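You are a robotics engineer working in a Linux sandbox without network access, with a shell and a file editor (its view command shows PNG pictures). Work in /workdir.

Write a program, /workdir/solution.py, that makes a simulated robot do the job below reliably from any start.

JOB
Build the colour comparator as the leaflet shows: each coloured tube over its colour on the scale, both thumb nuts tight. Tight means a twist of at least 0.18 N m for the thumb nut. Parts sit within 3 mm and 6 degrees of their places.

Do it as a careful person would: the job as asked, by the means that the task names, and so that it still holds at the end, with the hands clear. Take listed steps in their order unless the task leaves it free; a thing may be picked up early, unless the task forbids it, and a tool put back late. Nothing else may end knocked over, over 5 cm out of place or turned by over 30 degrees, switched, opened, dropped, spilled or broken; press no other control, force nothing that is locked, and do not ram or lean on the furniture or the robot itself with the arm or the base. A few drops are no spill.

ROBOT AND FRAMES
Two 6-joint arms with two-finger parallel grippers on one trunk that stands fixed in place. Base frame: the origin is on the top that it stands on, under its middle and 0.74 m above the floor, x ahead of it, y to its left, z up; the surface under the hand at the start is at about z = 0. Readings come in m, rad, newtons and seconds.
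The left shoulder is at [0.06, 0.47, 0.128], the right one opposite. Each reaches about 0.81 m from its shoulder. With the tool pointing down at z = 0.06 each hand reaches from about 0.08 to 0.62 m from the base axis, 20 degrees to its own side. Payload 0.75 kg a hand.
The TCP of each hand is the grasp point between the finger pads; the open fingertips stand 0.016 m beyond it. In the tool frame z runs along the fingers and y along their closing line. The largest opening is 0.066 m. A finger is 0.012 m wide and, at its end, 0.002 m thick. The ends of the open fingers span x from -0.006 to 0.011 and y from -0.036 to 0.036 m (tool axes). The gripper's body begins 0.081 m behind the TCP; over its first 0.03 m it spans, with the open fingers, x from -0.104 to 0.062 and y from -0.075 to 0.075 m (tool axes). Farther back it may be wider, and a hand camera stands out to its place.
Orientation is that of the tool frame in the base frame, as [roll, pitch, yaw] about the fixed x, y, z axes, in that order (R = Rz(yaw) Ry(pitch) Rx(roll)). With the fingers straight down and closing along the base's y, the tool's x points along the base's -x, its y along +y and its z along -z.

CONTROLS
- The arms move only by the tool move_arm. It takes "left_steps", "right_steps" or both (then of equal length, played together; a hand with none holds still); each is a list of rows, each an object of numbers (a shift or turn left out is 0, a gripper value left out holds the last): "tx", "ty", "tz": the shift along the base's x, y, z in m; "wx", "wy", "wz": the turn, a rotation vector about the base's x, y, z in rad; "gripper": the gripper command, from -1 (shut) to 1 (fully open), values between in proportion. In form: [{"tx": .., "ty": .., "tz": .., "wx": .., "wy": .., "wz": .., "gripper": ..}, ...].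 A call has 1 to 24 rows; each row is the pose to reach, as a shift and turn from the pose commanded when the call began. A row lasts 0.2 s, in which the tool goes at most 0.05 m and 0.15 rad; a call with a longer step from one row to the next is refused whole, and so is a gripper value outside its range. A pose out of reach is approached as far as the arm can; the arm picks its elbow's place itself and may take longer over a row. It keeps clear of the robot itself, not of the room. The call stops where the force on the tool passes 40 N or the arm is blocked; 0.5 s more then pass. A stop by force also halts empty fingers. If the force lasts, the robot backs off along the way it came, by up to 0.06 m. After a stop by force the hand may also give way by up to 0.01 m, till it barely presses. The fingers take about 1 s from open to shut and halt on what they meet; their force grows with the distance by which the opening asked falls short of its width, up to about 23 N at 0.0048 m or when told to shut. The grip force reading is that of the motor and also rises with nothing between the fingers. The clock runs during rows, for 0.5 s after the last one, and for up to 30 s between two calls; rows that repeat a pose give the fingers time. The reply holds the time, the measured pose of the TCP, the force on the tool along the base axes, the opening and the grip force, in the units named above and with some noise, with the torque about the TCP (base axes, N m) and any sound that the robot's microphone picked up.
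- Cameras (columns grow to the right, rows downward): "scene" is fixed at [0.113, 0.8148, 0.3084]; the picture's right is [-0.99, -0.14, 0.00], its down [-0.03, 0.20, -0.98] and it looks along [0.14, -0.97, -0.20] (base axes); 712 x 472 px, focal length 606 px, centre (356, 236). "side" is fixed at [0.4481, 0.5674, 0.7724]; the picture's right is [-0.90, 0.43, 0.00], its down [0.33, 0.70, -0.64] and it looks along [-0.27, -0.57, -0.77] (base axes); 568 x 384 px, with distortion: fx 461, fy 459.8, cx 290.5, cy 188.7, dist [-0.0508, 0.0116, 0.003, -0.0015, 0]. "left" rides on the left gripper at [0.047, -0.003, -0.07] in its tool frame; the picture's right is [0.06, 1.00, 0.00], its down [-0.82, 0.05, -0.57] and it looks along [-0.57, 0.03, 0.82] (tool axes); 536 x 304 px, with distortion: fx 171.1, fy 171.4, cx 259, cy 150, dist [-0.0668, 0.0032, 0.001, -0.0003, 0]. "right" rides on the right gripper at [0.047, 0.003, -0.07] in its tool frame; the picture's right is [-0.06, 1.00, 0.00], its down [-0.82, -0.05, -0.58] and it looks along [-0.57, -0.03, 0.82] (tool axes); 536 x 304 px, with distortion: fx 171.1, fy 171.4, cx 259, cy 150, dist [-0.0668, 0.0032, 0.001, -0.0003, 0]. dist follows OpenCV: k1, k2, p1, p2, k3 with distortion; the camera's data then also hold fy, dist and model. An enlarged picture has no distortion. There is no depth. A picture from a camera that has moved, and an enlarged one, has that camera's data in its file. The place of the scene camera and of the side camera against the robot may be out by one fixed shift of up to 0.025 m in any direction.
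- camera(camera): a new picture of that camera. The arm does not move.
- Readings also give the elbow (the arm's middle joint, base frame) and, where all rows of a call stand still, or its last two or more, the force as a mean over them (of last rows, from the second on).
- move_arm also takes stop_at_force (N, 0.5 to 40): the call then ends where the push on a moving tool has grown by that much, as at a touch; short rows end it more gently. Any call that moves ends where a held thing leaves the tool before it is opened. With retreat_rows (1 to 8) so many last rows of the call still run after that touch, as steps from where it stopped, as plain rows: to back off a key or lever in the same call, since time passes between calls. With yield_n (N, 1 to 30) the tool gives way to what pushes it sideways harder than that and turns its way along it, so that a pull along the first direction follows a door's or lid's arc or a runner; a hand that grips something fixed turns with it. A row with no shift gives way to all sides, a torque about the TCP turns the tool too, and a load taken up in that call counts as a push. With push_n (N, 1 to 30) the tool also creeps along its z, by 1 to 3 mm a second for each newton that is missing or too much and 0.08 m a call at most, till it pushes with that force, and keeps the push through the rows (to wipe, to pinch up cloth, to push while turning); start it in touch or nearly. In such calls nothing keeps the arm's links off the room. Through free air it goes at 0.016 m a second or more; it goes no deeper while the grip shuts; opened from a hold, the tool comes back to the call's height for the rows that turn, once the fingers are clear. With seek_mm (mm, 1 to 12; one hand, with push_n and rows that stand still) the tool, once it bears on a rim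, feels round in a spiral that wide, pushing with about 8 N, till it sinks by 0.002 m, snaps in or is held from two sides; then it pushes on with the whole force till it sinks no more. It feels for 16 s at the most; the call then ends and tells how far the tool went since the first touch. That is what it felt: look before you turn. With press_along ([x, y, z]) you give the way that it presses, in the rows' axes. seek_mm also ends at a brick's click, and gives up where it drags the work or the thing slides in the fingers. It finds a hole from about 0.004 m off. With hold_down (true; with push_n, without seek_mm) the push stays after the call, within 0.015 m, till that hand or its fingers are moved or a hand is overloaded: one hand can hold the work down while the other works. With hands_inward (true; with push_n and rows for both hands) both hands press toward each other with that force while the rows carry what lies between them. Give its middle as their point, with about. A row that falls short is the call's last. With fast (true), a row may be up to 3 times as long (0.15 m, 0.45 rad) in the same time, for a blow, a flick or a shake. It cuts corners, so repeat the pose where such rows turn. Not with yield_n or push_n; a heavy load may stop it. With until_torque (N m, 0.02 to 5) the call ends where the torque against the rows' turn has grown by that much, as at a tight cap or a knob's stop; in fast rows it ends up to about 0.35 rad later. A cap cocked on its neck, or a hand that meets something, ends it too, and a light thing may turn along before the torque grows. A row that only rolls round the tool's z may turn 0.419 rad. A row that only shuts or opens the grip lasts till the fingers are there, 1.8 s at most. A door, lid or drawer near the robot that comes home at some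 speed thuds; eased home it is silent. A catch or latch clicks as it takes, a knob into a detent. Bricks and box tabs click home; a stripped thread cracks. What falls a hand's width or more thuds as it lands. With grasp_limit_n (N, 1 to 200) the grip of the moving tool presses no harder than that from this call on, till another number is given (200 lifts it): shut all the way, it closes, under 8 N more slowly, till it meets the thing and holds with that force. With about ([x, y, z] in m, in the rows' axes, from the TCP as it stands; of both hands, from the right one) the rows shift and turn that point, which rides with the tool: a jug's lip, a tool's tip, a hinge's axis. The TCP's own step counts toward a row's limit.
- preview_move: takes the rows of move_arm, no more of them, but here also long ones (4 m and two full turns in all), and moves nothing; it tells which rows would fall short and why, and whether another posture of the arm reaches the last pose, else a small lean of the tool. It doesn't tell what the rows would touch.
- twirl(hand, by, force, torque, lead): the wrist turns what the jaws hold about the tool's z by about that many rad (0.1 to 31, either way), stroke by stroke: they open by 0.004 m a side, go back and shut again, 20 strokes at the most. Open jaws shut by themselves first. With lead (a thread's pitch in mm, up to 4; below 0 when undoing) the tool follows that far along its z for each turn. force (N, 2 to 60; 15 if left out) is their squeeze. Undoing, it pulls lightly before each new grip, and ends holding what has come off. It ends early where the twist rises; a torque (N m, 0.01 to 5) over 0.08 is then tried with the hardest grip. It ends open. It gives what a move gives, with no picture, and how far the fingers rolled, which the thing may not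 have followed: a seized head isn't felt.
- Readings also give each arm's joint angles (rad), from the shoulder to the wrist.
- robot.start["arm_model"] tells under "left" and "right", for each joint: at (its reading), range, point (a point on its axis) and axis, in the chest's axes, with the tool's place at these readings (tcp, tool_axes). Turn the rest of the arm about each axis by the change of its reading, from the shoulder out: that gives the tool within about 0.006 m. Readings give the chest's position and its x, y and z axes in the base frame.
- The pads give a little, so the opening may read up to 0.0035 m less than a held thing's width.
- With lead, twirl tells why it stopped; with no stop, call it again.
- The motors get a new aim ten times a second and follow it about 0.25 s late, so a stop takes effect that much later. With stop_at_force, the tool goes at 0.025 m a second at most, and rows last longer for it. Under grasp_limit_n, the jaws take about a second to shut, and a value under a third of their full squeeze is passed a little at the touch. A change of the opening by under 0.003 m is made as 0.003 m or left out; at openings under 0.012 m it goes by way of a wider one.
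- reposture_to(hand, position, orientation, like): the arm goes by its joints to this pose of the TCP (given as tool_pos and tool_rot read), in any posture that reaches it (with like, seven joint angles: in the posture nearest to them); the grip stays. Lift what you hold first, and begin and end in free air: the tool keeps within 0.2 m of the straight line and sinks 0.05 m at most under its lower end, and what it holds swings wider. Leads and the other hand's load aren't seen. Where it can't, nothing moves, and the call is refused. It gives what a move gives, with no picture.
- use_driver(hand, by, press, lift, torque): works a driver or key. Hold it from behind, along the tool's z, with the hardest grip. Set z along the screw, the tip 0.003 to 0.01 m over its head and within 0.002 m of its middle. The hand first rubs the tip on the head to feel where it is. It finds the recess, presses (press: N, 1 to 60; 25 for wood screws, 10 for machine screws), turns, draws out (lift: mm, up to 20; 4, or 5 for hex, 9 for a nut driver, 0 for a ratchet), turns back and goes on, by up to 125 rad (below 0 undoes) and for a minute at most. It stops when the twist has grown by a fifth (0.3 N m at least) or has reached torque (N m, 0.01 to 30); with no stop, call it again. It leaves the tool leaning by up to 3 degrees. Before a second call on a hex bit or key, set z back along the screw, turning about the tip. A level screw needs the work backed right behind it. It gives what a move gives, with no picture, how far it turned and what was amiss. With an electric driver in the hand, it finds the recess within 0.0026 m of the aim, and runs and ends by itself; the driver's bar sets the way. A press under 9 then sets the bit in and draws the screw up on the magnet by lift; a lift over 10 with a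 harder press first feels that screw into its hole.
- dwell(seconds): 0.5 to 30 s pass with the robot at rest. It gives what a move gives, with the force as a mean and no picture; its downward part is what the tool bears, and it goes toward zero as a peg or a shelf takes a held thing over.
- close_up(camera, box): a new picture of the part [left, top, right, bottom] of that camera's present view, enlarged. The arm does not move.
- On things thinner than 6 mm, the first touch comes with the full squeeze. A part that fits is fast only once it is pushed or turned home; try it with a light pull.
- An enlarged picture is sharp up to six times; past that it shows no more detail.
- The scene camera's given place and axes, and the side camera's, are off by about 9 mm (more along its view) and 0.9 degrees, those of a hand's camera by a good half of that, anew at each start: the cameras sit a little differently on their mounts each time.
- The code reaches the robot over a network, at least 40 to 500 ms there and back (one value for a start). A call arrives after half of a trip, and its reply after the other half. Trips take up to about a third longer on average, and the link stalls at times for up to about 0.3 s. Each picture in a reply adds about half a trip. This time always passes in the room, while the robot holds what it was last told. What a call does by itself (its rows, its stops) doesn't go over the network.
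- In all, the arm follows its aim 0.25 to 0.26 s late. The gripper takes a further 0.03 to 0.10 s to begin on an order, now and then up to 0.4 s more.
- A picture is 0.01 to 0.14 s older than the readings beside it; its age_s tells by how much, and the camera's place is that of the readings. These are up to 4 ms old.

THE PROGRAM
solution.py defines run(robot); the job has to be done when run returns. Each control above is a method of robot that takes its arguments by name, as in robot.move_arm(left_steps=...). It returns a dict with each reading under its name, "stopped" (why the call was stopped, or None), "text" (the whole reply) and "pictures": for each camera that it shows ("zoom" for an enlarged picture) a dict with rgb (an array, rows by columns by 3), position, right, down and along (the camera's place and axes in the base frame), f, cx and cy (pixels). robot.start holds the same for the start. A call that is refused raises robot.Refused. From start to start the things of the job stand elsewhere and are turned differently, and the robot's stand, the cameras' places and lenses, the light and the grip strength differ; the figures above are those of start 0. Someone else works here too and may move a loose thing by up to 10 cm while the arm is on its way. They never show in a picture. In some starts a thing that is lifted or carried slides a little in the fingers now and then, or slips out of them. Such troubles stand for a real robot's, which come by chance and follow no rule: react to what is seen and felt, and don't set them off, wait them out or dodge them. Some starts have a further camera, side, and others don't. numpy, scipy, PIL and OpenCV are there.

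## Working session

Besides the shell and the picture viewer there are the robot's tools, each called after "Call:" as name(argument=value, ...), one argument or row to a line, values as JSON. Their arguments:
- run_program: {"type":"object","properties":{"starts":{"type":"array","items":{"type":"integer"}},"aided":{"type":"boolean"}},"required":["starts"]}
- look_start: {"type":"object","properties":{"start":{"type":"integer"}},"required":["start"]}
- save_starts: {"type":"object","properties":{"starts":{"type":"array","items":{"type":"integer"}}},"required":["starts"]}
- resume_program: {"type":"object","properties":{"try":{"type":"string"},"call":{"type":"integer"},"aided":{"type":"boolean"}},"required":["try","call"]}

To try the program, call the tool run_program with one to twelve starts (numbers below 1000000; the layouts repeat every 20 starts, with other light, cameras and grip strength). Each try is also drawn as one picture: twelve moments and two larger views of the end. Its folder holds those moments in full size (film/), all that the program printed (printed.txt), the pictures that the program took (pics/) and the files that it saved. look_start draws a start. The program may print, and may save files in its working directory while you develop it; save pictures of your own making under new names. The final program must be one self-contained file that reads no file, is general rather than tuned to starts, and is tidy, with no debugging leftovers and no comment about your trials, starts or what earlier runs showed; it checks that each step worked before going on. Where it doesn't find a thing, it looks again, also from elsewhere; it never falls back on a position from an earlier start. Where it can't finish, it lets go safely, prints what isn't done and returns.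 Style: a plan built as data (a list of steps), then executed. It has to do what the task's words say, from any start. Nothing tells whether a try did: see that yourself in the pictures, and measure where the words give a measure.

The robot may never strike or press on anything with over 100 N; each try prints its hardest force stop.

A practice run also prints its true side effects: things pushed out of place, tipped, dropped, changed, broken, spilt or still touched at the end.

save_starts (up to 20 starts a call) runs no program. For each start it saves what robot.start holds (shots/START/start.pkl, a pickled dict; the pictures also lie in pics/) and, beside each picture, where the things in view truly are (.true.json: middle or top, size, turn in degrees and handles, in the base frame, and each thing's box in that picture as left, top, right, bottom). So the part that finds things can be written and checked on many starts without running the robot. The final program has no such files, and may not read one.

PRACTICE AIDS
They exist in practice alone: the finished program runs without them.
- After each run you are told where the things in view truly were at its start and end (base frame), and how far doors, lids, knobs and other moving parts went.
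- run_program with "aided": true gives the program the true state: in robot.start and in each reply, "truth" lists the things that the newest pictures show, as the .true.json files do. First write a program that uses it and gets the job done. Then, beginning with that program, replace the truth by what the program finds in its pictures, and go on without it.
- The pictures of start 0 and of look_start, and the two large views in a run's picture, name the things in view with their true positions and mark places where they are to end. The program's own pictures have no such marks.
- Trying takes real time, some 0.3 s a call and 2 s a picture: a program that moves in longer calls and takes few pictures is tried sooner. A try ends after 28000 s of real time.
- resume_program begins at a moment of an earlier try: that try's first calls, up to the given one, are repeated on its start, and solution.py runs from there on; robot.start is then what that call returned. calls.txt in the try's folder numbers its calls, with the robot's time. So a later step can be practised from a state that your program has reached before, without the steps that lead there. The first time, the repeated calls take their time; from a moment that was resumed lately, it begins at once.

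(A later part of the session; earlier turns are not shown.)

```bash
cd /workdir && cat src/e_vision.py src/f_scene.py
```

```text
# ---------------------------------------------------------------- pictures

def camera_pose(picture):
    u, _, v = np.linalg.svd(np.c_[picture["right"], picture["down"], picture["along"]])
    return pose(u @ v, picture["position"])


class View:
    """One picture with its lens; points are given in the camera's axes."""

    def __init__(self, picture):
        self.image = picture["rgb"].astype(np.float32)
        self.size = np.array(self.image.shape[1::-1])
        self.focal = np.array([picture["f"], picture.get("fy", picture["f"])])
        self.centre = np.array([picture["cx"], picture["cy"]]) - 0.5
        self.dist = np.array(picture["dist"]) if "dist" in picture else np.zeros(5)

    def project(self, points):
        x, y = np.moveaxis(points[..., :2] / np.maximum(points[..., 2:], 1e-3), -1, 0)
        k1, k2, p1, p2, k3 = self.dist
        square = np.minimum(x * x + y * y, 9)
        gain = 1 + square * (k1 + square * (k2 + square * k3))
        bent = [x * gain + 2 * p1 * x * y + p2 * (square + 2 * x * x), y * gain + p1 * (square + 2 * y * y) + 2 * p2 * x * y]
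        return np.stack(bent, -1) * self.focal + self.centre

    def shows(self, points, border=3):
        pixels = self.project(points)
        return ((points[..., 2] > 0.02) & (np.linalg.norm(points[..., :2], axis=-1) < 2.4 * points[..., 2])
                & (pixels > border).all(-1) & (pixels < self.size - 1 - border).all(-1))

    def sample(self, pixels):
        return cv2.remap(self.image, pixels.astype(np.float32), None, cv2.INTER_LINEAR, borderMode=cv2.BORDER_REPLICATE)

    def zoom_box(self, point, radius):
        """The box that shows a ball about a point as large as stays sharp."""
        rim = self.project(point + radius * np.array([(1, 0, 0), (-1, 0, 0), (0, 1, 0), (0, -1, 0)]))
        half = self.size / 2 * np.clip((np.ptp(rim, axis=0) / self.size).max(), 1 / 6, 0.7)
        middle = np.clip(rim.mean(0) + 0.5, half, self.size - half)
        return np.r_[middle - half, middle + half].tolist()

    def nearest_edges(self, pixels, normals, reach):
        """Offset along each normal to the likeliest edge within reach, and its strength (0 for none)."""
        span = np.ceil(reach.max()) + 1.5
        steps = np.arange(-span, span + 0.1, 0.5)
        line = pixels[:, None] + steps[:, None] * normals[:, None]
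        sideways = 1.5 * (normals[:, ::-1] * (1, -1))[:, None]
        profile = (self.sample(line - sideways) + self.sample(line) + self.sample(line + sideways)) / 3
        slope = np.linalg.norm(profile[:, 3:] - profile[:, :-3], axis=2)
        level = (profile[:, 4:-1] + profile[:, 1:-4]).mean(2) / 2
        before, peak, after = slope[:, :-2], slope[:, 1:-1], slope[:, 2:]
        offset = steps[2:-3] + 0.25 + 0.25 * (before - after) / np.minimum(before - 2 * peak + after, -1e-6)
        found = (peak > before) & (peak >= after) & (peak > 7) & (np.abs(offset) < reach[:, None])
        contrast = np.where(found, peak / (level + 30), 0)
        offset = np.where(found, offset, 0)
        merit = np.sqrt(np.minimum(contrast, 0.5)) * np.exp(-np.square(offset / reach[:, None]))
        best = np.arange(len(pixels)), merit.argmax(1)
        return offset[best], np.minimum(contrast[best] / 0.15, 1)

    def edge_rows(self, place, points, tangents):
        """For edge points of a thing at place: pixels, normals, pixels per twist, and tolerance in pixels."""
        inside = self.shows(apply(place, points))
        points, tangents = points[inside], tangents[inside]
        local = apply(place, points)
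        pixels = self.project(local)
        rates = np.stack([self.project(local + 1e-5 * axis) - pixels for axis in place[:3, :3].T], -1) / 1e-5
        normals = (rates @ tangents[..., None])[:, ::-1, 0] * (1, -1)
        normals /= np.linalg.norm(normals, axis=1, keepdims=True) + 1e-9
        gain = (normals[:, None] @ rates)[:, 0]
        tolerance = np.maximum(0.7, 0.25 * MM * np.linalg.norm(gain, axis=1))
        return pixels, normals, np.c_[gain, np.cross(points, gain)], tolerance


def unhidden_edges(frame, places):
    """Edge points of a frame that nothing hides; places holds every frame's pose in the camera's axes."""
    eye = inv(places[frame])[:3, 3]
    points, tangents = frame.shape.edges(eye)
    seen = np.flatnonzero(~frame.shape.hides(eye, points, -0.3 * MM))
    rays = apply(places[frame], points)
    rays /= np.linalg.norm(rays, axis=1, keepdims=True)
    for other, place in places.items():
        centre, radius = apply(place, other.shape.centre), other.shape.radius + 2 * MM
        near = seen[centre @ centre - np.square(np.maximum(rays[seen] @ centre, 0)) < radius ** 2]
        if other is not frame and len(near):
            back = inv(place)
            grow = 0.7 * MM if other.slots is not None else 1.5 * MM
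            seen = np.setdiff1d(seen, near[other.shape.hides(back[:3, 3], apply(back @ places[frame], points[near]), grow)])
    return points[seen], tangents[seen]


class EdgeFit:
    """Fits the edges of some frames to views taken from one place, starting from the filter's belief."""

    def __init__(self, views, frames, places, spread):
        self.views, self.frames, self.places, self.spread = views, frames, places, spread
        self.blocks = [slice(6 * k, 6 * k + 6) for k in range(len(frames))]

    def poses(self, twists):
        return [self.places[frame] @ from_twist(twists[block]) for frame, block in zip(self.frames, self.blocks)]

    def edges(self, twists):
        places = dict(self.places)
        for frame, place in zip(self.frames, self.poses(twists)):
            correction = place @ inv(self.places[frame])
            places.update({other: correction @ before for other, before in self.places.items()
                           if other is frame or other.rides_on(frame) and other not in self.frames})
        return [unhidden_edges(frame, places) for frame in self.frames]

    def match(self, place, edges, spread):
        """Rows, offsets, strengths and reaches of one frame's edge points, all in units of their tolerance."""
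        found = [np.zeros((0, 9))]
        for view in self.views:
            pixels, normals, rows, tolerance = view.edge_rows(place, *edges)
            reach = np.maximum(2.5 * np.sqrt((rows @ spread * rows).sum(1)), 2.5 * tolerance)
            if len(rows) and (view is self.views[0] or np.median(reach) < 14):
                reach = np.minimum(reach, 16)
                offset, strength = view.nearest_edges(pixels, normals, reach)
                found.append(np.c_[rows / tolerance[:, None], offset / tolerance, strength, reach / tolerance])
        found = np.vstack(found)
        return found[:, :6], *found[:, 6:].T

    def settle(self, twists, edges, shares):
        """Match and solve by turns, while the search narrows to these shares of the prior spread."""
        size = len(twists)
        for share in shares:
            matches = [self.match(place, found, share ** 2 * self.spread[block, block])
                       for place, found, block in zip(self.poses(twists), edges, self.blocks)]
            step = np.zeros(size)
            for _ in range(4):
                info, pull = np.zeros((size, size)), np.zeros(size)
                for (rows, offset, strength, reach), block in zip(matches, self.blocks):
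                    weight = strength / (1 + np.square((offset - rows @ step[block]) / (0.3 * reach)))
                    info[block, block], pull[block] = rows.T * weight @ rows, rows.T @ (weight * offset)
                step = self.spread @ np.linalg.solve(np.eye(size) + info @ self.spread, pull + info @ twists) - twists
            twists = twists + step
        agreement = [self.agreement(rows, (np.abs(offset - rows @ step[block]) < 1) & (strength > 0), block)
                     for (rows, offset, strength, _), block in zip(matches, self.blocks)]
        return twists, info, pull - info @ step, np.array(agreement)

    def agreement(self, rows, fits, block):
        """Share of the edge points that fit, overall and in the worst direction, and the number in view."""
        if len(rows) < 8:
            return 0, 0, len(rows)
        floor = np.diag(spread_of(0.3, 0.3) ** -2.0) + np.linalg.inv(self.spread[block, block])
        worst = np.linalg.eigvals(np.linalg.solve(rows.T @ rows + floor, rows[fits].T @ rows[fits] + floor)).real.min()
        return fits.mean(), worst, len(rows)

    def solve(self, tries, random):
        """The best of several starts: poses, their information and pull, and the agreement of each frame."""
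        best, merit = None, -1
        root = np.linalg.cholesky(self.spread)
        for attempt in range(tries):
            twists = root @ random.normal(size=len(root)) * (0.9 if attempt else 0)
            edges = [(points[::2], tangents[::2]) for points, tangents in self.edges(twists)]
            twists, _, _, agreement = self.settle(twists, edges, (1, 1, 0.6, 0.4, 0.25, 0.15, 0.08, 0))
            judged = agreement[agreement[:, 2] >= 8]
            if judged[:, :2].sum() > merit:
                best, merit = twists, judged[:, :2].sum()
            if (judged[:, :2] > (0.75, 0.55)).all():
                break
        twists, info, pull, agreement = self.settle(best, self.edges(best), (0.1, 0.03, 0, 0))
        return self.poses(twists), info, pull, agreement


# ---------------------------------------------------------------- the scene: looking and moving

def wrist_coordinates(kin, tool):
    """Distance, bearing and height of the wrist, and the tool's yaw from that bearing, its tilt and its roll."""
    x, y, z = tool[:3, 3] - kin.hand * tool[:3, 2] - kin.shoulder
    upright = tool[:3, :3] @ turn(1, np.pi)
    return np.array([np.hypot(x, y), np.arctan2(y, x), z, wrap(heading(upright) - np.arctan2(y, x)),
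                     np.arcsin(upright[2, 0]), np.arctan2(upright[2, 1], upright[2, 2])])


def tools_at(kin, coordinates):
    out, bearing, height, yaw, tilt, roll = np.moveaxis(coordinates, -1, 0)
    rotation = turn(2, bearing + yaw) @ turn(1, -tilt) @ turn(0, roll) @ turn(1, np.pi)
    wrist = np.stack([out * np.cos(bearing), out * np.sin(bearing), height], -1) + kin.shoulder
    return pose(rotation, wrist + kin.hand * rotation[..., 2])


def straight(start, end, spacing=8 * MM):
    """Poses along the straight way from start (left out) to end."""
    twist = to_twist(inv(start) @ end)
    count = int(max(np.linalg.norm(twist[:3]), 0.15 * np.linalg.norm(twist[3:])) / spacing) + 1
    return np.array([start @ from_twist(twist * (k + 1) / count) for k in range(count)])


class Scene:
    """What is known of the bench, and the looks and moves that use and improve it."""

    PICTURE_NOISE = spread_of(0.12, 0.08)
    TRANSIT_MARGIN = 14 * MM

    def __init__(self, robot):
        self.robot, self.filter, self.random = robot, Filter(), np.random.default_rng(0)
        self.arms = self.left, self.right = [Arm(robot, self.filter, name) for name in ("left", "right")]
        self.lenses = {arm: View(robot.start["pictures"][arm.name]) for arm in self.arms}
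        self.things = []
        self.fixtures = [Frame(self.filter, None, np.eye(4), shape=stand_shape([arm.kin.shoulder for arm in self.arms]))]

    def add(self, name, shape, parent, local, sigmas):
        self.things.append(Frame(self.filter, parent, local, sigmas, shape, name))
        return self.things[-1]

    def other(self, arm):
        return self.right if arm is self.left else self.left

    def surroundings(self, arm):
        """Everything with a shape that does not move with this arm."""
        other = self.other(arm)
        return ([thing for thing in self.things if not thing.rides_on(arm)] + self.fixtures
                + [other, *other.fingers, *other.limbs])

    # -- looking

    def places_from(self, arm, tool=None):
        """Poses of all shapes in the axes of this arm's camera, now or with its tool at another pose."""
        camera = arm.camera.pose()
        riders = arm.fingers + [thing for thing in self.things if thing.rides_on(arm)]
        places = {frame: inv(camera) @ frame.pose() for frame in riders}
        back = inv(camera if tool is None else tool @ arm.camera.relative())
        return {**places, **{frame: back @ frame.pose() for frame in self.surroundings(arm)}}

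    def photograph(self, arm, spots=()):
        """A picture from a hand, and an enlarged one of each spot (centre, radius) that is in view."""
        views = [View(self.robot.camera(camera=arm.name)["pictures"][arm.name])]
        for centre, radius in spots:
            centre = apply(inv(arm.camera.pose()), centre)
            if views[0].shows(centre, -10):
                box = views[0].zoom_box(centre, radius)
                views.append(View(self.robot.close_up(camera=arm.name, box=box)["pictures"]["zoom"]))
        return views

    def register(self, arm, views, frames, tries=4):
        """Fit frames to the views and fuse those that agree with them. Returns those."""
        while frames:
            _, jacobian = self.filter.predict(arm.camera, frames)
            noise = np.tile(self.PICTURE_NOISE, len(frames))
            spread = jacobian @ self.filter.cov @ jacobian.T + np.diag(np.square(noise))
            fit = EdgeFit(views, frames, self.places_from(arm), spread)
            seen, info, pull, agreement = fit.solve(tries, self.random)
            merit = np.minimum(agreement[:, 0] / 0.5, agreement[:, 1] / 0.25)
            if merit.min() >= 1:
                self.filter.update(arm.camera, frames, seen, info, pull, noise)
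                break
            frames = [frame for frame, value in zip(frames, merit) if value > merit.min()]
        return frames

    def look(self, arm, frames, spots=(), tries=4):
        return self.register(arm, self.photograph(arm, spots), list(frames), tries)

    def viewpoints(self, arm, target, distances):
        """Reachable tool poses from which the camera sees the target past the fingertips."""
        yaw, tilt, distance, slant = grid(np.arange(-180, 180, 24) * DEG, np.arange(-20, 61, 20) * DEG,
                                          distances, np.array([8, 24]) * DEG)
        rotation = pointing(yaw, tilt)
        sight = np.c_[-np.sin(slant), 0 * slant, np.cos(slant)] * distance[:, None] + arm.camera.relative()[:3, 3]
        tools = pose(rotation, target - (rotation @ sight[..., None])[..., 0])
        return tools[arm.solve(tools)[1] > 0.12]

    def view_merit(self, arm, tool, frames):
        """How well a picture from this tool pose would fix the poses of the frames."""
        places, merit = self.places_from(arm, tool), 0
        scale = np.diag(spread_of(1, 0.5))
        for frame in frames:
            _, _, rows, tolerance = self.lenses[arm].edge_rows(places[frame], *unhidden_edges(frame, places))
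            rows = rows / tolerance[:, None] @ scale
            merit -= np.log(np.trace(np.linalg.inv(np.eye(6) + rows.T @ rows)))
        return merit

    def go_to_view(self, arm, target, frames, distances=(0.17, 0.23, 0.3), unlike=()):
        """Move to a good place to see the frames from, in another posture than those in unlike."""
        tools = self.viewpoints(arm, target, distances)
        tools = tools[self.random.permutation(len(tools))[:160]]
        tools = tools[self.clearance(arm, tools) > 20 * MM][:45]
        merit = np.array([self.view_merit(arm, tool, frames) for tool in tools])
        joints = arm.solve(tools)[0]
        merit -= 0.12 * np.abs(joints - arm.q).max(-1, initial=0)
        for q in unlike:
            merit -= 3 * np.exp(-np.square(joints - q).sum(1) / 1.5)
        self.go_to_any(arm, tools[np.argsort(-merit)], rest=2)

    # -- moving

    def clearance(self, arm, tools, gap=None, carrying=None, ignore=()):
        """Spare distance of the arm from everything else with its tool at each pose; at most 0.04 m."""
        gap = arm.gap if gap is None else gap
        carrying = carrying or ([(arm.held, arm.held.relative())] if arm.held else [])
        parts = [(arm.shape.skin, 6 * MM)] + [(finger.shape.skin + (0, side * gap / 2, 0), 0)
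                                              for side, finger in zip((-1, 1), arm.fingers)]
        parts += [(apply(local, thing.shape.skin), 0) for thing, local in carrying]
        upper, forearm, _ = arm.kin.links(arm.solve(tools)[0])
        bone = np.c_[np.zeros((11, 2)), np.linspace(0, 0.3, 11)]
        points = np.concatenate([apply(tools, np.vstack([skin for skin, _ in parts])),
                                 apply(forearm, bone), apply(upper, bone[8:])], 1)
        padding = np.concatenate([np.full(len(skin), pad) for skin, pad in parts] + [np.full(14, 50 * MM)])
        spare = np.minimum((points[..., 2] - padding).min(1), 0.04)
        low, high = points.min(1) - 0.09, points.max(1) + 0.09
        for frame in self.surroundings(arm):
            if frame in ignore or any(frame is thing for thing, _ in carrying):
                continue
            place = frame.pose()
            corners = apply(place, frame.shape.corners)
            near = np.flatnonzero((low < corners.max(0)).all(1) & (high > corners.min(0)).all(1))
            if len(near):
                local = apply(inv(place), points[near].reshape(-1, 3))
                pads, rows = np.tile(padding, len(near)), np.repeat(near, len(padding))
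                beyond = np.maximum(frame.shape.low - local, local - frame.shape.high)
                close = np.maximum(np.maximum(beyond[:, 0], beyond[:, 1]), beyond[:, 2]) - pads < spare[rows]
                if close.any():
                    np.minimum.at(spare, rows[close], frame.shape.distance(local[close]) - pads[close])
        return spare

    def route(self, arm, goal, start=None):
        """Tool poses along a free way to the goal, or None."""
        kin = arm.kin
        start = arm.pose() if start is None else start
        first, last = wrist_coordinates(kin, start), wrist_coordinates(kin, goal)
        ends = self.clearance(arm, np.array([start, goal]))

        def raised(point, height, pull):
            out = min(point[0] - pull, np.sqrt(max((kin.upper + kin.forearm - 0.012) ** 2 - height ** 2, 0)))
            return np.r_[max(out, min(point[0], 0.2)), point[1], height, point[3:]]

        top = max(first[2], last[2])
        options = [[]] + [[raised(first, top + rise, pull), raised(last, top + rise, pull)]
                          for pull in (0, 0.08, 0.18) for rise in (0, 0.025, 0.06, 0.1, 0.16)]
        for _ in range(25):
            rise, pull = self.random.uniform((0, 0), (0.2, 0.2))
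            middle = (first + last) / 2 * (1, 1, 1, 1, self.random.uniform(), 1)
            middle += self.random.normal(size=6) * (0.05, 0.3, 0, 0.5, 0, 0)
            options.append([raised(first, first[2] + rise / 2, pull / 2), raised(middle, top + rise, pull),
                            raised(last, last[2] + rise / 2, pull / 2)])
        for vias in options:
            corners = np.array([first, *vias, last])
            way = np.r_[0, np.cumsum(np.linalg.norm(np.diff(corners, axis=0) * (1, 0.5, 1, 0.15, 0.25, 0.25), axis=1) + 1e-6)]
            marks = np.linspace(0, way[-1], int(way[-1] / 0.015) + 2)[1:]
            tools = tools_at(kin, np.transpose([np.interp(marks, way, column) for column in corners.T]))
            joints, room = arm.solve(np.vstack([[start], tools]))
            if room.min() < min(0.02, room[0] - 0.01) or np.abs(np.diff(joints, axis=0)).max() > 0.4:
                continue
            away = np.array([marks, way[-1] - marks])
            needed = (np.minimum(ends, 8 * MM)[:, None] - 2 * MM + 0.2 * (away - 0.06).clip(0)).min(0)
            needed = np.minimum(needed, self.TRANSIT_MARGIN)
            if all((self.clearance(arm, tools[k::3]) >= needed[k::3]).all() for k in range(min(3, len(tools)))):
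                return tools
        return None

    def go_to_any(self, arm, goals, rest=0):
        for goal in goals[:6]:
            tools = self.route(arm, goal)
            if tools is not None:
                return arm.follow(tools, rest=rest)
        raise Trouble(f"the {arm.name} arm found no free way")

    def go_to(self, arm, goal, rest=0):
        self.go_to_any(arm, [goal], rest)

    def park(self, arm):
        """Draw an arm back to its own side, high above the bench."""
        side = np.sign(arm.kin.shoulder[1])
        goals = tools_at(arm.kin, np.array([(out, -side * bearing, 0.32, 0, 0, 0)
                                            for out, bearing in ((0.24, 0.25), (0.2, 0.6), (0.2, 0))]))
        if np.linalg.norm(goals[0, :3, 3] - arm.position()) > 0.03:
            self.go_to_any(arm, goals[self.clearance(arm, goals) > 20 * MM])
```

```bash
cd /workdir && cat dev/hooks.py dev/aided.py dev/x1.py build.py sub.py
```

```text
# ======== dev hooks
import pickle, time, os, traceback
np.set_printoptions(precision=2,suppress=True,linewidth=200)
DEV=dict(n=0,dir='.',draw=True,log=[],calls=0,verbose=True)
def note(*a):
    s=' '.join(str(x) for x in a); open(DEV['dir']+'/notes.txt','a').write('[%d] %s\n'%(DEV['calls'],s))
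def mmdeg(T): return to_twist(T)/spread_of(1,1)
class Recorder:
    def __init__(s,robot): s.r=robot; s.start=robot.start; s.Refused=robot.Refused; s.truth={}; s.keep(robot.start); DEV['log'].append(('start',{},robot.start)); [p.update(tag=(0,c)) for c,p in robot.start['pictures'].items()]
    def keep(s,r):
        if r.get('truth') is not None: s.last_truth=r['truth']
    def __getattr__(s,name):
        f=getattr(s.r,name)
        def call(**k):
            r=f(**k); DEV['calls']+=1; s.keep(r)
            for c,p in r.get('pictures',{}).items(): p['tag']=(DEV['calls'],c)
            r2=dict(r); r2['pictures']={c:{**p,'rgb':cv2.imencode('.png',p['rgb'])[1]} for c,p in r.get('pictures',{}).items()}
            DEV['log'].append((name,k,r2)); return r
        return call
    def save(s): pickle.dump(DEV['log'],open(DEV['dir']+'/log.pkl','wb')); pickle.dump(DEV.get('fits'),open(DEV['dir']+'/fits.pkl','wb'))
def overlay(view,items,k=2,gamma=0.75):
    im=cv2.resize((255*(view.image[:,:,::-1]/255)**gamma).astype(np.uint8),None,fx=k,fy=k,interpolation=cv2.INTER_CUBIC)
    for place,edges in items:
        px,n,rows,tol=view.edge_rows(place,*edges)
        if not len(px): continue
        off,st=view.nearest_edges(px,n,2.5*tol)
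        for u,o,w,t in zip(px,off,st,tol):
            cv2.circle(im,tuple(((u+.5)*k*16-8).astype(int)),18,(0,255,0) if w>0 and abs(o)<t else (0,0,255),-1,cv2.LINE_AA,4)
    return im
def wire(view,im,place,shape,k=2,col=(255,0,255)):
    X=apply(place,shape.skin if len(shape.skin) else shape.corners); ok=view.shows(X)
    for u in view.project(X[ok]): cv2.circle(im,tuple(((u+.5)*k).astype(int)),2,col,-1)
_vinit=View.__init__
def vinit(self,p): _vinit(self,p); self.tag=p.get('tag')
View.__init__=vinit
_solve=EdgeFit.solve
def solve_dbg(self,tries,random):
    t=time.process_time(); out=_solve(self,tries,random); seen,info,pull,ag=out
    tw=np.concatenate([to_twist(inv(self.places[f])@T) for f,T in zip(self.frames,seen)]); DEV['n']+=1
    note('fit %d'%DEV['n'],'%.1fs'%(time.process_time()-t),' | '.join('%s %.2f/%.2f/%d d%s'%(f.name,*a,np.round(tw[b]/spread_of(1,1),1)) for f,a,b in zip(self.frames,ag,self.blocks)))
    F=list(self.places); DEV.setdefault('fits',[]).append(dict(n=DEV['n'],call=DEV['calls'],views=[v.tag for v in self.views],spread=self.spread,frames=[F.index(f) for f in self.frames],seen=seen,ag=ag,
        places=[(f.name,self.places[f],f.slots is not None,F.index(f.parent) if f.parent in F else None,float(f.shape.centre[1])) for f in F]))
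    if DEV['draw']:
        E=self.edges(tw); ims=[cv2.resize(overlay(v,list(zip(seen,E))),(1072,608)) for v in self.views]
        if len(ims)%2 and len(ims)>1: ims.append(ims[0]*0)
        M=ims[0] if len(ims)==1 else np.vstack([np.hstack(ims[i:i+2]) for i in range(0,len(ims),2)])
        cv2.imwrite(DEV['dir']+'/fit%03d.jpg'%DEV['n'],M,[cv2.IMWRITE_JPEG_QUALITY,88])
    return out
EdgeFit.solve=solve_dbg
def true_frame(t): return pose(turn(2,t['yaw']*DEG),(t['centre'][0],t['centre'][1],t['foot_top_z'][0]))
def truths(T,name): return [t for t in T if t['name']==name]
class FakeRobot:
    class Refused(Exception): pass
    def __init__(s,n): s.start=pickle.load(open('shots/%d/start.pkl'%n,'rb'))
def layout_truth(n):
    import glob,json; T={}
    for f in glob.glob('shots/%d/pics/*.true.json'%n):
        for t in json.load(open(f))['things']: T[(t['name'],tuple(t['centre']))]=t
    return list(T.values())
def unpack(r):
    return {**r,'pictures':{c:{**p,'rgb':p['rgb'] if p['rgb'].ndim==3 else cv2.imdecode(p['rgb'],1)} for c,p in r.get('pictures',{}).items()}}
class Replay:
    class Refused(Exception): pass
    def __init__(s,run): s.L=pickle.load(open(run+'/log.pkl','rb')); s.start=s.L[0][2]; s.i=0
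    def __getattr__(s,name):
        def call(**k):
            s.i+=1
            if s.i>=len(s.L) or s.L[s.i][0]!=name: raise SystemExit('replay ends at %d: %s'%(s.i,name))
            return unpack(s.L[s.i][2])
        return call
class Stub:
    def __init__(s,name,shape,slots): s.name,s.shape,s.slots,s.parent=name,shape,slots,None
    rides_on=Frame.rides_on
_SH={}
def shape_by_name(name,side=0):
    key=(name,side>0 if name=='finger' else 0)
    if key not in _SH:
        _SH[key]=(finger_shape(1 if side>0 else -1) if name=='finger' else palm_shape() if name in('left','right') else link_shape(300,35) if name=='limb' else stand_shape([(0.06,0.47,0.128),(0.06,-0.47,0.128)]) if name in('','stand')
          else tube_shape(CELL_LENGTH) if 'cell' in name else tube_shape(TUBE_LENGTH) if name.split()[0] in SCALE else globals()[name.split()[-1]+'_shape']())
    return _SH[key]
_LOGS={}
def old_fit(run,rec,shapes={},at_seen=True):
    if run not in _LOGS: _LOGS[run]=pickle.load(open(run+'/log.pkl','rb'))
    views=[View(unpack(_LOGS[run][i][2])['pictures'][c]) for i,c in rec['views']]
    F=[Stub(n,shapes.get(n) or shape_by_name(n,side),slice(0,6) if sl else None) for n,T,sl,par,side in rec['places']]
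    for f,p in zip(F,rec['places']): f.parent=None if p[3] is None else F[p[3]]
    places={f:p[1] for f,p in zip(F,rec['places'])}; frames=[F[i] for i in rec['frames']]
    if at_seen: places.update(zip(frames,rec['seen']))
    return EdgeFit(views,frames,places,rec['spread'])
def old_fits(run): return pickle.load(open(run+'/fits.pkl','rb'))
LEAF={0:(0.59,0.042,-105)}
def truth_scene(S,T,noise=1.0):
    rng=np.random.default_rng(1)
    def rough(t): return true_frame(t)@on_table(*rng.normal(0,0.002*noise,2),rng.normal(0,0.01*noise))
    flat=spread_of((5,5,0.2),(0.05,0.05,2)); K={}
    K['block']=S.add('block',block_shape(),None,rough(truths(T,'comparator block')[0]),flat)
    red=true_frame(truths(T,'red standard tube')[0]); R=red@shift(z=-0.005)
    K['rack']=rack=S.add('rack',rack_shape(),None,R,flat)
    names=['orange','blue','green','purple','red','teal','cell','yellow','cell']; K['tubes']={}; K['cells']=[]
    for n,(x,y) in zip(names,RACK_HOLES):
        f=S.add(n,tube_shape(CELL_LENGTH if n=='cell' else TUBE_LENGTH),rack,shift(x*MM,y*MM,RACK_FLOOR_Z*MM),spread_of((0.3,0.3,0.2),(0.4,0.4,0.01)))
        if n=='cell': K['cells'].append(f)
        else: K['tubes'][n]=f
    B=true_frame(truths(T,'top bar')[0])
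    K['rest']=rest=S.add('rest',rest_shape(),None,B@shift(z=-0.014),flat)
    K['bar']=S.add('bar',bar_shape(),rest,shift(z=0.014),spread_of((1,1,0.3),(0.2,0.05,0.3)))
    K['screen']=S.add('screen',screen_shape(),rest,shift(0,0.048,0.004),spread_of((1,0.5,0.3),(1,0.05,0.2)))
    K['nuts']=[S.add('nut',nut_shape(),None,true_frame(t),spread_of((3,3,0.2),(0.1,0.1,0.01))) for t in truths(T,'thumb nut')]
    for t in truths(T,'leaflet'): S.add('leaflet',leaflet_shape(),None,true_frame(t),flat)
    return K
def calibrate(S,K):
    for arm in S.arms: S.register(arm,[View(S.robot.start['pictures'][arm.name])],arm.fingers,tries=12)
    for arm in S.arms: arm.synchronise()
    for arm in S.arms: S.park(arm)
    b=K['block']
    for arm in S.arms[::-1]:
        seen=[]
        for k in range(4):
            S.go_to_view(arm,b.position((0,0,40)),[b],distances=(0.26,0.32) if k==0 else (0.19,0.25),unlike=seen); seen.append(arm.q)
            S.look(arm,[b]+arm.fingers,tries=14)
            note(arm.name,'q',arm.q,'off',S.filter.state[arm.offsets]*1e3,'sd',np.sqrt(np.diag(S.filter.cov)[arm.offsets])*1e3,'block',mmdeg(b.pose()))
        S.park(arm)
def guarded(body):
    def run(robot):
        R=Recorder(robot)
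        try: body(R)
        except Exception: print(traceback.format_exc()[-900:])
        R.save(); print('calls',DEV['calls'],'cpu %.0f'%time.process_time())
    return run
def err(arm,goal,thing=None):
    T=(thing or arm).pose(); return np.r_[(T[:3,3]-goal[:3,3])*1e3,rotation_vector(T[:3,:3]@goal[:3,:3].T)/DEG]
def choose(S,arm,tools,gap,carry,rise,ignore):
    ok=(arm.solve(tools)[1]>0.08)&(arm.solve(shift(z=rise)@tools)[1]>0.05)
    idx=np.flatnonzero(ok)
    if not len(idx): return None
    c=np.minimum(S.clearance(arm,tools[idx],gap,carry,ignore),S.clearance(arm,shift(z=rise)@tools[idx],gap,carry,ignore))
    q=arm.solve(tools[idx])[0]
    cost=-np.minimum(c,0.008)*300+0.15*np.abs(q[:,5])+0.3*np.abs(q[:,3])
    k=cost.argmin(); note('choose',len(idx),'clear %.1f'%(c[k]*1e3),q[k]); return idx[k]
def body(R):
    S=Scene(R); K=truth_scene(S,R.start['truth']); calibrate(S,K); arm=S.left; b=K['block']; rack=K['rack']
    S.go_to_view(arm,rack.position((0,0,40)),[rack]); S.look(arm,[rack],tries=8)
    spins=pose(turn(2,np.arange(0,360,10)*DEG))
    for name,tilt in (('green',0),('orange',0),('purple',30),('red',20)):
        t=K['tubes'][name]; G=pose(pointing(0,tilt*DEG),(0,0,0.067))
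        arm.grip(0.034)
        k=choose(S,arm,t.pose()@spins@G,0.034,None,0.04,[t]); t.local=t.relative()@spins[k]; S.filter.state[t.slots]=0
        S.go_to(arm,shift(z=0.04)@t.pose()@G,rest=1); note('hover err',err(arm,shift(z=0.04)@t.pose()@G))
        S.look(arm,[rack,t]+arm.fingers,[(t.position((0,0,55)),0.03)])
        arm.follow(straight(arm.pose(),t.pose()@G),speed=0.06,rest=1); note('grasp err',err(arm,t.pose()@G))
        arm.follow(t.pose()@G,speed=0.06,rest=1); note('grasp err2',err(arm,t.pose()@G))
        arm.grip(0); note('gap',arm.gap*1e3,arm.squeeze,'err',err(arm,t.pose()@G))
        t.put(arm,inv(arm.pose())@t.pose(),spread_of(1,(1.5,1.5,0.01))); arm.held=t
        arm.follow(straight(arm.pose(),shift(z=0.04)@arm.pose()),speed=0.08,rest=1,free=False); note('gap',arm.gap*1e3,arm.squeeze,'inhand',mmdeg(t.relative()@G))
        S.look(arm,[t]+arm.fingers,[(t.position((0,0,60)),0.016),(t.position((0,0,12)),0.018)]); note('inhand',mmdeg(t.relative()@G))
        seat=lambda z=0:b.pose()@shift(SCALE[name]*MM,ROW_Y*MM,(FLOOR_Z+z)*MM)
        k=choose(S,arm,seat()@spins@inv(t.relative()),0.02,None,0.047,[b])
        goal=lambda z:seat(z)@spins[k]
        S.go_to(arm,goal(47)@inv(t.relative()),rest=1); note('over',err(arm,goal(47),t))
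        S.look(arm,[b,t]+arm.fingers,[(t.position((0,0,0)),0.022),(t.position((0,0,60)),0.016)]); note('looked',err(arm,goal(47),t),'inhand',mmdeg(t.relative()@G))
        for z in(44,41,38,38):
            arm.follow(goal(z)@inv(t.relative()),speed=0.05,rest=1); note('z',z,err(arm,goal(z),t))
        S.look(arm,[b,t],[(t.position((0,0,0)),0.022)]); note('looked',err(arm,goal(38),t))
        arm.follow(straight(arm.pose(),goal(29)@inv(t.relative()),0.003),speed=0.02,rest=1,free=False); e=err(arm,goal(29),t); note('z',29,e)
        S.look(arm,[b,t],[(t.position((0,0,0)),0.022)]); note('looked',err(arm,goal(29),t))
        if e[2]>3:
            r=arm.send(np.tile(arm.aim,(2,1)),push_n=6,seek_mm=4,press_along=[0,0,-1]); note(r['text'][:300].replace('\n',' '),r['stopped']); arm.take_up_slack(); note('seek',err(arm,goal(29),t))
        arm.follow(straight(arm.pose(),goal(1)@inv(t.relative()),0.005),speed=0.05,rest=1,free=False); note('z',1,err(arm,goal(1),t))
        arm.follow(straight(arm.pose(),goal(-4)@inv(t.relative()),0.002),speed=0.02,rest=1,free=False); note('z',-4,err(arm,goal(0),t))
        arm.grip(0.024); arm.held=None; t.put(b,inv(b.pose())@goal(0),spread_of((0.7,0.7,1),(1,1,0.01))); note('released',err(arm,goal(0)@G))
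        arm.follow(straight(arm.pose(),shift(z=0.035)@arm.pose()),speed=0.08,rest=1,free=False); arm.synchronise()
        S.look(arm,[b,t],[(t.position((0,0,55)),0.03)]); note('seated',mmdeg(inv(goal(0))@t.pose()))
run=guarded(body)
"""build.py [dev files...]: concatenates src/*.py (and dev files) into solution.py and sol.py"""
import sys,glob
parts=sorted(glob.glob('src/*.py'))
base=''.join(open(p).read() for p in parts)
open('sol.py','w').write(base+'\n\n'+open('dev/hooks.py').read())
extra=''.join('\n\n'+open('dev/%s.py'%n).read() for n in (['hooks']+sys.argv[1:] if sys.argv[1:] else []))
open('solution.py','w').write(base+extra)
def sub(p,a,b,n=1):
    p=p if '/' in p else 'src/'+p
    s=open(p).read(); assert s.count(a)>=1,(p,a); assert n!=1 or s.count(a)==1,('multiple',p,a); open(p,'w').write(s.replace(a,b))
```

```bash
cd /workdir && ls runs runs/010* | head -60 && cat dev/fake.py dev/bundle.py lay.py && python3 lay.py | head -60
```

```text
runs:
002_start1
003_start9
004_start9
005_start4
006_start4
007_start4
008_start1
008_start16
009_start9
010_start9

runs/010_start9:
calls.txt
film
film.png
fit001.jpg
fit002.jpg
fit003.jpg
fit004.jpg
fit005.jpg
fit006.jpg
fit007.jpg
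fit008.jpg
fit009.jpg
fit010.jpg
fit011.jpg
fit012.jpg
fit013.jpg
fit014.jpg
fit015.jpg
fit016.jpg
fit017.jpg
fit018.jpg
fit019.jpg
fit020.jpg
fit021.jpg
fit022.jpg
fit023.jpg
fit024.jpg
fit025.jpg
fit026.jpg
fit027.jpg
fit028.jpg
fit029.jpg
fit030.jpg
fit031.jpg
fit032.jpg
fit033.jpg
fit034.jpg
fit035.jpg
fit036.jpg
fit037.jpg
fit038.jpg
fit039.jpg
fit040.jpg
fits.pkl
log.pkl
notes.txt
pics
"""kinematic stand-in for the robot: no pictures; looks succeed at once"""
import sys; sys.path.insert(0,'.')
import solution as M
from solution import *
from scipy.spatial.transform import Rotation as Ro
class Sim:
    class Refused(Exception): pass
    def __init__(s,n):
        s.start=pickle.load(open('shots/%d/start.pkl'%n,'rb')); s.start['truth']=layout_truth(n); s.r={k:v for k,v in s.start.items() if k not in('pictures','arm_model','truth')}; s.rows=0; s.width=0.0
        s.cmd={h:pose(Ro.from_euler('xyz',s.r[h+'_tool_rot']).as_matrix(),s.r[h+'_tool_pos']) for h in('left','right')}
    def out(s):
        for h,T in s.cmd.items(): s.r[h+'_tool_pos']=T[:3,3].tolist(); s.r[h+'_tool_rot']=Ro.from_matrix(T[:3,:3]).as_euler('xyz').tolist()
        return dict(s.r)
    def move_arm(s,**k):
        for h in s.cmd:
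            if h+'_steps' in k:
                prev=np.zeros(6); assert len(k[h+'_steps'])<=24
                for row in k[h+'_steps']:
                    x=np.array([row[a] for a in('tx','ty','tz','wx','wy','wz')]); s.rows+=1
                    assert np.linalg.norm(x[:3]-prev[:3])<0.05 and (Ro.from_rotvec(x[3:])*Ro.from_rotvec(prev[3:]).inv()).magnitude()<0.15,(x,prev); prev=x
                    if 'gripper' in row: s.r[h+'_finger_gap']=max(0.033*(row['gripper']+1),s.width)
                T=s.cmd[h]; s.cmd[h]=pose(Ro.from_rotvec(x[3:]).as_matrix()@T[:3,:3],T[:3,3]+x[:3])
        return s.out()
    def reposture_to(s,hand,position,orientation,like):
        s.cmd[hand]=pose(Ro.from_euler('xyz',orientation).as_matrix(),position); return s.out()
M.Arm.SAG=0; M.Arm.FRICTION=np.zeros(6)
M.Scene.look=lambda self,arm,frames,*a,**k:list(frames)
M.Scene.register=lambda self,arm,views,frames,*a,**k:list(frames)
DEV['dir']='v'
if __name__=='__main__':
    for n in map(int,sys.argv[1:]):
        open('v/notes.txt','w'); s=Sim(n); s.width=0.014; M.run(s); print(n,'rows',s.rows)
import sys; sys.path.insert(0,'.')
from sol import *
def bundle(items,mk,g,fixed=(),iters=4,minag=0.5,sd0=1.0,zoom_only=False):
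    """items: (run,rec,name). Pose of each item is free within its prior spread."""
    keys=[k for k in g if k not in fixed]; g0=dict(g); G=lambda g:type('G',(),g)
    for it in range(iters):
        sh=mk(G(g)); dsh=[mk(G({**g,k:g[k]+0.01})) for k in keys]; A=np.eye(len(keys))/sd0**2; b=np.array([g0[k]-g[k] for k in keys])/sd0**2; res=[]; ags=[]
        for run,rec,name in items:
            E=old_fit(run,rec,{name:sh}); k=[f.name for f in E.frames].index(name); f=E.frames[k]
            S=E.spread[E.blocks[k],E.blocks[k]]+np.diag(spread_of(0.4,0.25)**2); E=EdgeFit(E.views,[f],E.places,S)
            tw,_,_,ag=E.settle(np.zeros(6),E.edges(np.zeros(6)),(1,0.6,0.3,0.1,0,0)); ags.append(ag[0,0])
            if ag[0,0]<minag: continue
            T=E.poses(tw)[0]; eye=inv(T)[:3,3]; P,D=sh.edges(eye); Pv,_=E.edges(tw)[0]; vis=(np.abs(P[:,None]-Pv[None]).sum(2)<1e-9).any(1)
            dP=np.array([(s.edges(eye)[0]-P)[vis]/0.01 for s in dsh]); P,D=P[vis],D[vis]; Js=[];Jg=[];R=[];W=[]
            for v in E.views[1 if zoom_only and len(E.views)>1 else 0:]:
                ins=v.shows(apply(T,P)); px,n,rows,tol=v.edge_rows(T,P,D)
                if not len(px): continue
                off,st=v.nearest_edges(px,n,3*tol); Js.append(rows/tol[:,None]); Jg.append((dP[:,ins]*rows[:,:3]).sum(2).T/tol[:,None]); R.append(off/tol); W.append(st/(1+(off/tol/1.0)**2))
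            Js,Jg,R,W=map(np.concatenate,(Js,Jg,R,W)); Si=np.linalg.inv(S); Hp=np.linalg.inv(Js.T*W@Js+Si); Hc=Jg.T*W@Js
            A+=Jg.T*W@Jg-Hc@Hp@Hc.T; b+=Jg.T@(W*R)-Hc@Hp@(Js.T@(W*R)-Si@tw); res.append(np.abs(R[W>0]))
        x=np.linalg.solve(A,b); sd=np.sqrt(np.diag(np.linalg.inv(A)))
        for k,d in zip(keys,x): g[k]+=d
    print('median',np.median(np.concatenate(res)).round(2),'ag',np.array(ags)); print(', '.join('%s=%.2f(%.2f)'%(k,g[k],s) for k,s in zip(keys,sd)))
    return g
def items_of(runs,test,zoom=True):
    out=[]
    for run in runs:
        last=None
        for rec in old_fits(run):
            if rec['call']==last or zoom and len(rec['views'])<2: continue
            last=rec['call']
            out+=[(run,rec,rec['places'][i][0]) for i in rec['frames'] if test(rec['places'][i][0])][:1]
    return out
def show(run,rec,name,sh,views=None):
    E=old_fit(run,rec,{name:sh} if sh else {}); tw=np.zeros(6*len(E.frames)); E.spread=E.spread+np.diag(np.tile(spread_of(.3,.2),len(E.frames))**2)
    tw,_,_,ag=E.settle(tw,E.edges(tw),(1,0.6,0.3,0.1,0,0)); return [overlay(v,list(zip(E.poses(tw),E.edges(tw))),k=2) for v in (E.views if views is None else [E.views[i] for i in views])]
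import json,glob,pickle,numpy as np
for s in range(20):
    d=pickle.load(open(f'shots/{s}/start.pkl','rb'))
    T={}
    for f in glob.glob(f'shots/{s}/pics/*.true.json'):
        for t in json.load(open(f))['things']:
            T[(t['name'],tuple(t['centre']))]=t
    print('==',s,list(d['pictures']), 'scene',d['pictures']['scene']['position'],d['pictures']['scene']['f'],d['pictures']['scene']['rgb'].shape, 'hand',d['pictures']['left']['f'],d['pictures']['left']['rgb'].shape, 'shoulder',d['arm_model']['left']['point'][1],d['chest position'])
    for k,t in sorted(T.items()):
        if 'standard' in k[0] and 'red' not in k[0]: continue
        print('   ',t['name'],t['centre'],t['size'],t['yaw'],t['foot_top_z'],[ (a,t[a]) for a in t if a not in('name','centre','size','yaw','foot_top_z','box','tilt')])
== 0 ['scene', 'right', 'left', 'side'] scene [0.113  0.8148 0.3084] 606.2 (472, 712, 3) hand 171.1 (304, 536, 3) shoulder [0.06, 0.47, 0.0] [-0.0, -0.0001, 0.1281]
    comparator block [0.275, -0.053, 0.057] [0.3, 0.076, 0.114] -99.0 [0.0, 0.115] []
    leaflet [0.59, 0.042, 0.133] [0.42, 0.193, 0.265] -105.0 [0.0, 0.265] []
    long sample cell [0.259, 0.337, 0.064] [0.016, 0.016, 0.118] -60.0 [0.005, 0.123] []
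    long sample cell [0.309, 0.251, 0.064] [0.016, 0.016, 0.118] -60.0 [0.005, 0.123] []
    milky screen [0.331, -0.308, 0.029] [0.23, 0.003, 0.05] 179.0 [0.004, 0.054] []
    red standard tube [0.232, 0.264, 0.04] [0.016, 0.016, 0.07] -60.0 [0.005, 0.075] []
    thumb nut [0.219, -0.402, 0.008] [0.026, 0.026, 0.015] 1.0 [0.0, 0.015] []
    thumb nut [0.404, -0.057, 0.008] [0.026, 0.026, 0.015] 106.0 [0.0, 0.015] []
    top bar [0.331, -0.26, 0.018] [0.294, 0.03, 0.008] 179.0 [0.014, 0.022] []
    tube block [0.232, 0.264, 0.014] [0.15, 0.164, 0.027] -60.0 [0.0, 0.027] []
== 1 ['scene', 'right', 'left', 'side'] scene [-0.5378 -1.014   0.4251] 648.4 (472, 712, 3) hand 171.1 (304, 536, 3) shoulder [0.06, 0.47, 0.0] [0.0, 0.0001, 0.1282]
    comparator block [0.306, -0.033, 0.057] [0.3, 0.076, 0.114] -59.0 [0.0, 0.115] []
    long sample cell [0.34, 0.184, 0.064] [0.016, 0.016, 0.118] -103.0 [0.005, 0.123] []
    long sample cell [0.362, 0.281, 0.064] [0.016, 0.016, 0.118] -103.0 [0.005, 0.123] []
    milky screen [0.364, -0.331, 0.029] [0.23, 0.003, 0.05] 177.0 [0.004, 0.054] []
    parts rest [0.365, -0.305, 0.01] [0.2, 0.085, 0.02] 177.0 [0.0, 0.02] []
    red standard tube [0.293, 0.246, 0.04] [0.016, 0.016, 0.07] -103.0 [0.005, 0.075] []
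    thumb nut [0.327, -0.388, 0.008] [0.026, 0.026, 0.015] -12.0 [0.0, 0.015] []
    thumb nut [0.516, -0.426, 0.008] [0.026, 0.026, 0.015] 24.0 [0.0, 0.015] []
    top bar [0.366, -0.283, 0.018] [0.294, 0.03, 0.008] 177.0 [0.014, 0.022] []
    tube block [0.293, 0.246, 0.014] [0.15, 0.164, 0.027] -103.0 [0.0, 0.027] []
== 2 ['scene', 'right', 'left', 'side'] scene [0.1922 0.7649 0.4315] 614.0 (472, 712, 3) hand 171.1 (304, 536, 3) shoulder [0.06, 0.47, 0.0] [-0.0, 0.0001, 0.1279]
    comparator block [0.239, -0.06, 0.057] [0.3, 0.076, 0.114] 46.0 [0.0, 0.115] []
    long sample cell [0.357, 0.187, 0.064] [0.016, 0.016, 0.118] -96.0 [0.005, 0.123] []
    long sample cell [0.368, 0.286, 0.064] [0.016, 0.016, 0.118] -96.0 [0.005, 0.123] []
    milky screen [0.297, -0.278, 0.029] [0.23, 0.003, 0.05] -179.0 [0.004, 0.054] []
    parts rest [0.296, -0.253, 0.01] [0.2, 0.085, 0.02] -179.0 [0.0, 0.02] []
    red standard tube [0.303, 0.243, 0.04] [0.016, 0.016, 0.07] -96.0 [0.005, 0.075] []
    thumb nut [0.215, -0.348, 0.008] [0.026, 0.026, 0.015] 56.0 [0.0, 0.015] []
    thumb nut [0.305, -0.343, 0.008] [0.026, 0.026, 0.015] -146.0 [0.0, 0.015] []
    top bar [0.296, -0.23, 0.018] [0.294, 0.03, 0.008] -179.0 [0.014, 0.022] []
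    tube block [0.303, 0.243, 0.014] [0.15, 0.164, 0.027] -96.0 [0.0, 0.027] []
== 3 ['scene', 'right', 'left', 'side'] scene [-0.3244  0.6132  0.5299] 648.4 (472, 712, 3) hand 171.1 (304, 536, 3) shoulder [0.06, 0.47, 0.0] [0.0001, -0.0001, 0.1281]
    comparator block [0.279, -0.042, 0.057] [0.3, 0.076, 0.114] -118.0 [0.0, 0.115] []
    long sample cell [0.229, 0.185, 0.064] [0.016, 0.016, 0.118] -124.0 [0.005, 0.123] []
    long sample cell [0.285, 0.268, 0.064] [0.016, 0.016, 0.118] -124.0 [0.005, 0.123] []
    milky screen [0.313, -0.281, 0.029] [0.23, 0.003, 0.05] 179.0 [0.004, 0.054] []
    parts rest [0.313, -0.256, 0.01] [0.2, 0.085, 0.02] 179.0 [0.0, 0.02] []
    red standard tube [0.207, 0.26, 0.04] [0.016, 0.016, 0.07] -124.0 [0.005, 0.075] []
    thumb nut [0.201, -0.353, 0.008] [0.026, 0.026, 0.015] -160.0 [0.0, 0.015] []
    thumb nut [0.452, -0.443, 0.008] [0.026, 0.026, 0.015] -168.0 [0.0, 0.015] []
    top bar [0.313, -0.233, 0.018] [0.294, 0.03, 0.008] 179.0 [0.014, 0.022] []
    tube block [0.207, 0.26, 0.014] [0.15, 0.164, 0.027] -124.0 [0.0, 0.027] []
== 4 ['scene', 'right', 'left', 'side'] scene [0.1955 0.7416 0.3457] 648.4 (472, 712, 3) hand 171.1 (304, 536, 3) shoulder [0.06, 0.47, 0.0] [0.0001, 0.0001, 0.128]
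    comparator block [0.222, -0.105, 0.057] [0.3, 0.076, 0.114] -81.0 [0.0, 0.115] []
    long sample cell [0.402, 0.12, 0.064] [0.016, 0.016, 0.118] -104.0 [0.005, 0.123] []
    long sample cell [0.426, 0.217, 0.064] [0.016, 0.016, 0.118] -104.0 [0.005, 0.123] []
    milky screen [0.38, -0.343, 0.029] [0.23, 0.003, 0.05] 180.0 [0.004, 0.054] []
    parts rest [0.38, -0.318, 0.01] [0.2, 0.085, 0.02] 180.0 [0.0, 0.02] []
    red standard tube [0.356, 0.183, 0.04] [0.016, 0.016, 0.07] -104.0 [0.005, 0.075] []
    thumb nut [0.16, -0.342, 0.008] [0.026, 0.026, 0.015] -84.0 [0.0, 0.015] []
    thumb nut [0.385, -0.221, 0.008] [0.026, 0.026, 0.015] -113.0 [0.0, 0.015] []
    top bar [0.38, -0.295, 0.018] [0.294, 0.03, 0.008] 180.0 [0.014, 0.022] []
    tube block [0.356, 0.183, 0.014] [0.15, 0.164, 0.027] -104.0 [0.0, 0.027] []
== 5 ['scene', 'right', 'left', 'side'] scene [-0.2588  1.0928  0.4506] 648.4 (472, 712, 3) hand 171.1 (304, 536, 3) shoulder [0.06, 0.47, 0.0] [0.0001, -0.0002, 0.128]
    comparator block [0.323, 0.108, 0.057] [0.3, 0.076, 0.114] -127.0 [0.0, 0.115] []
    long sample cell [0.421, 0.432, 0.064] [0.016, 0.016, 0.118] -84.0 [0.005, 0.123] []
    long sample cell [0.432, 0.332, 0.064] [0.016, 0.016, 0.118] -84.0 [0.005, 0.123] []
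    milky screen [0.341, -0.205, 0.029] [0.23, 0.003, 0.05] -180.0 [0.004, 0.054] []Traceback (most recent call last):
  File "/workdir/lay.py", line 11, in <module>
    print('   ',t['name'],t['centre'],t['size'],t['yaw'],t['foot_top_z'],[ (a,t[a]) for a in t if a not in('name','centre','size','yaw','foot_top_z','box','tilt')])
    ~~~~~^^^^^^^^^^^^^^^^^^^^^^^^^^^^^^^^^^^^^^^^^^^^^^^^^^^^^^^^^^^^^^^^^^^^^^^^^^^^^^^^^^^^^^^^^^^^^^^^^^^^^^^^^^^^^^^^^^^^^^^^^^^^^^^^^^^^^^^^^^^^^^^^^^^^^^^^^^^
BrokenPipeError: [Errno 32] Broken pipe
```

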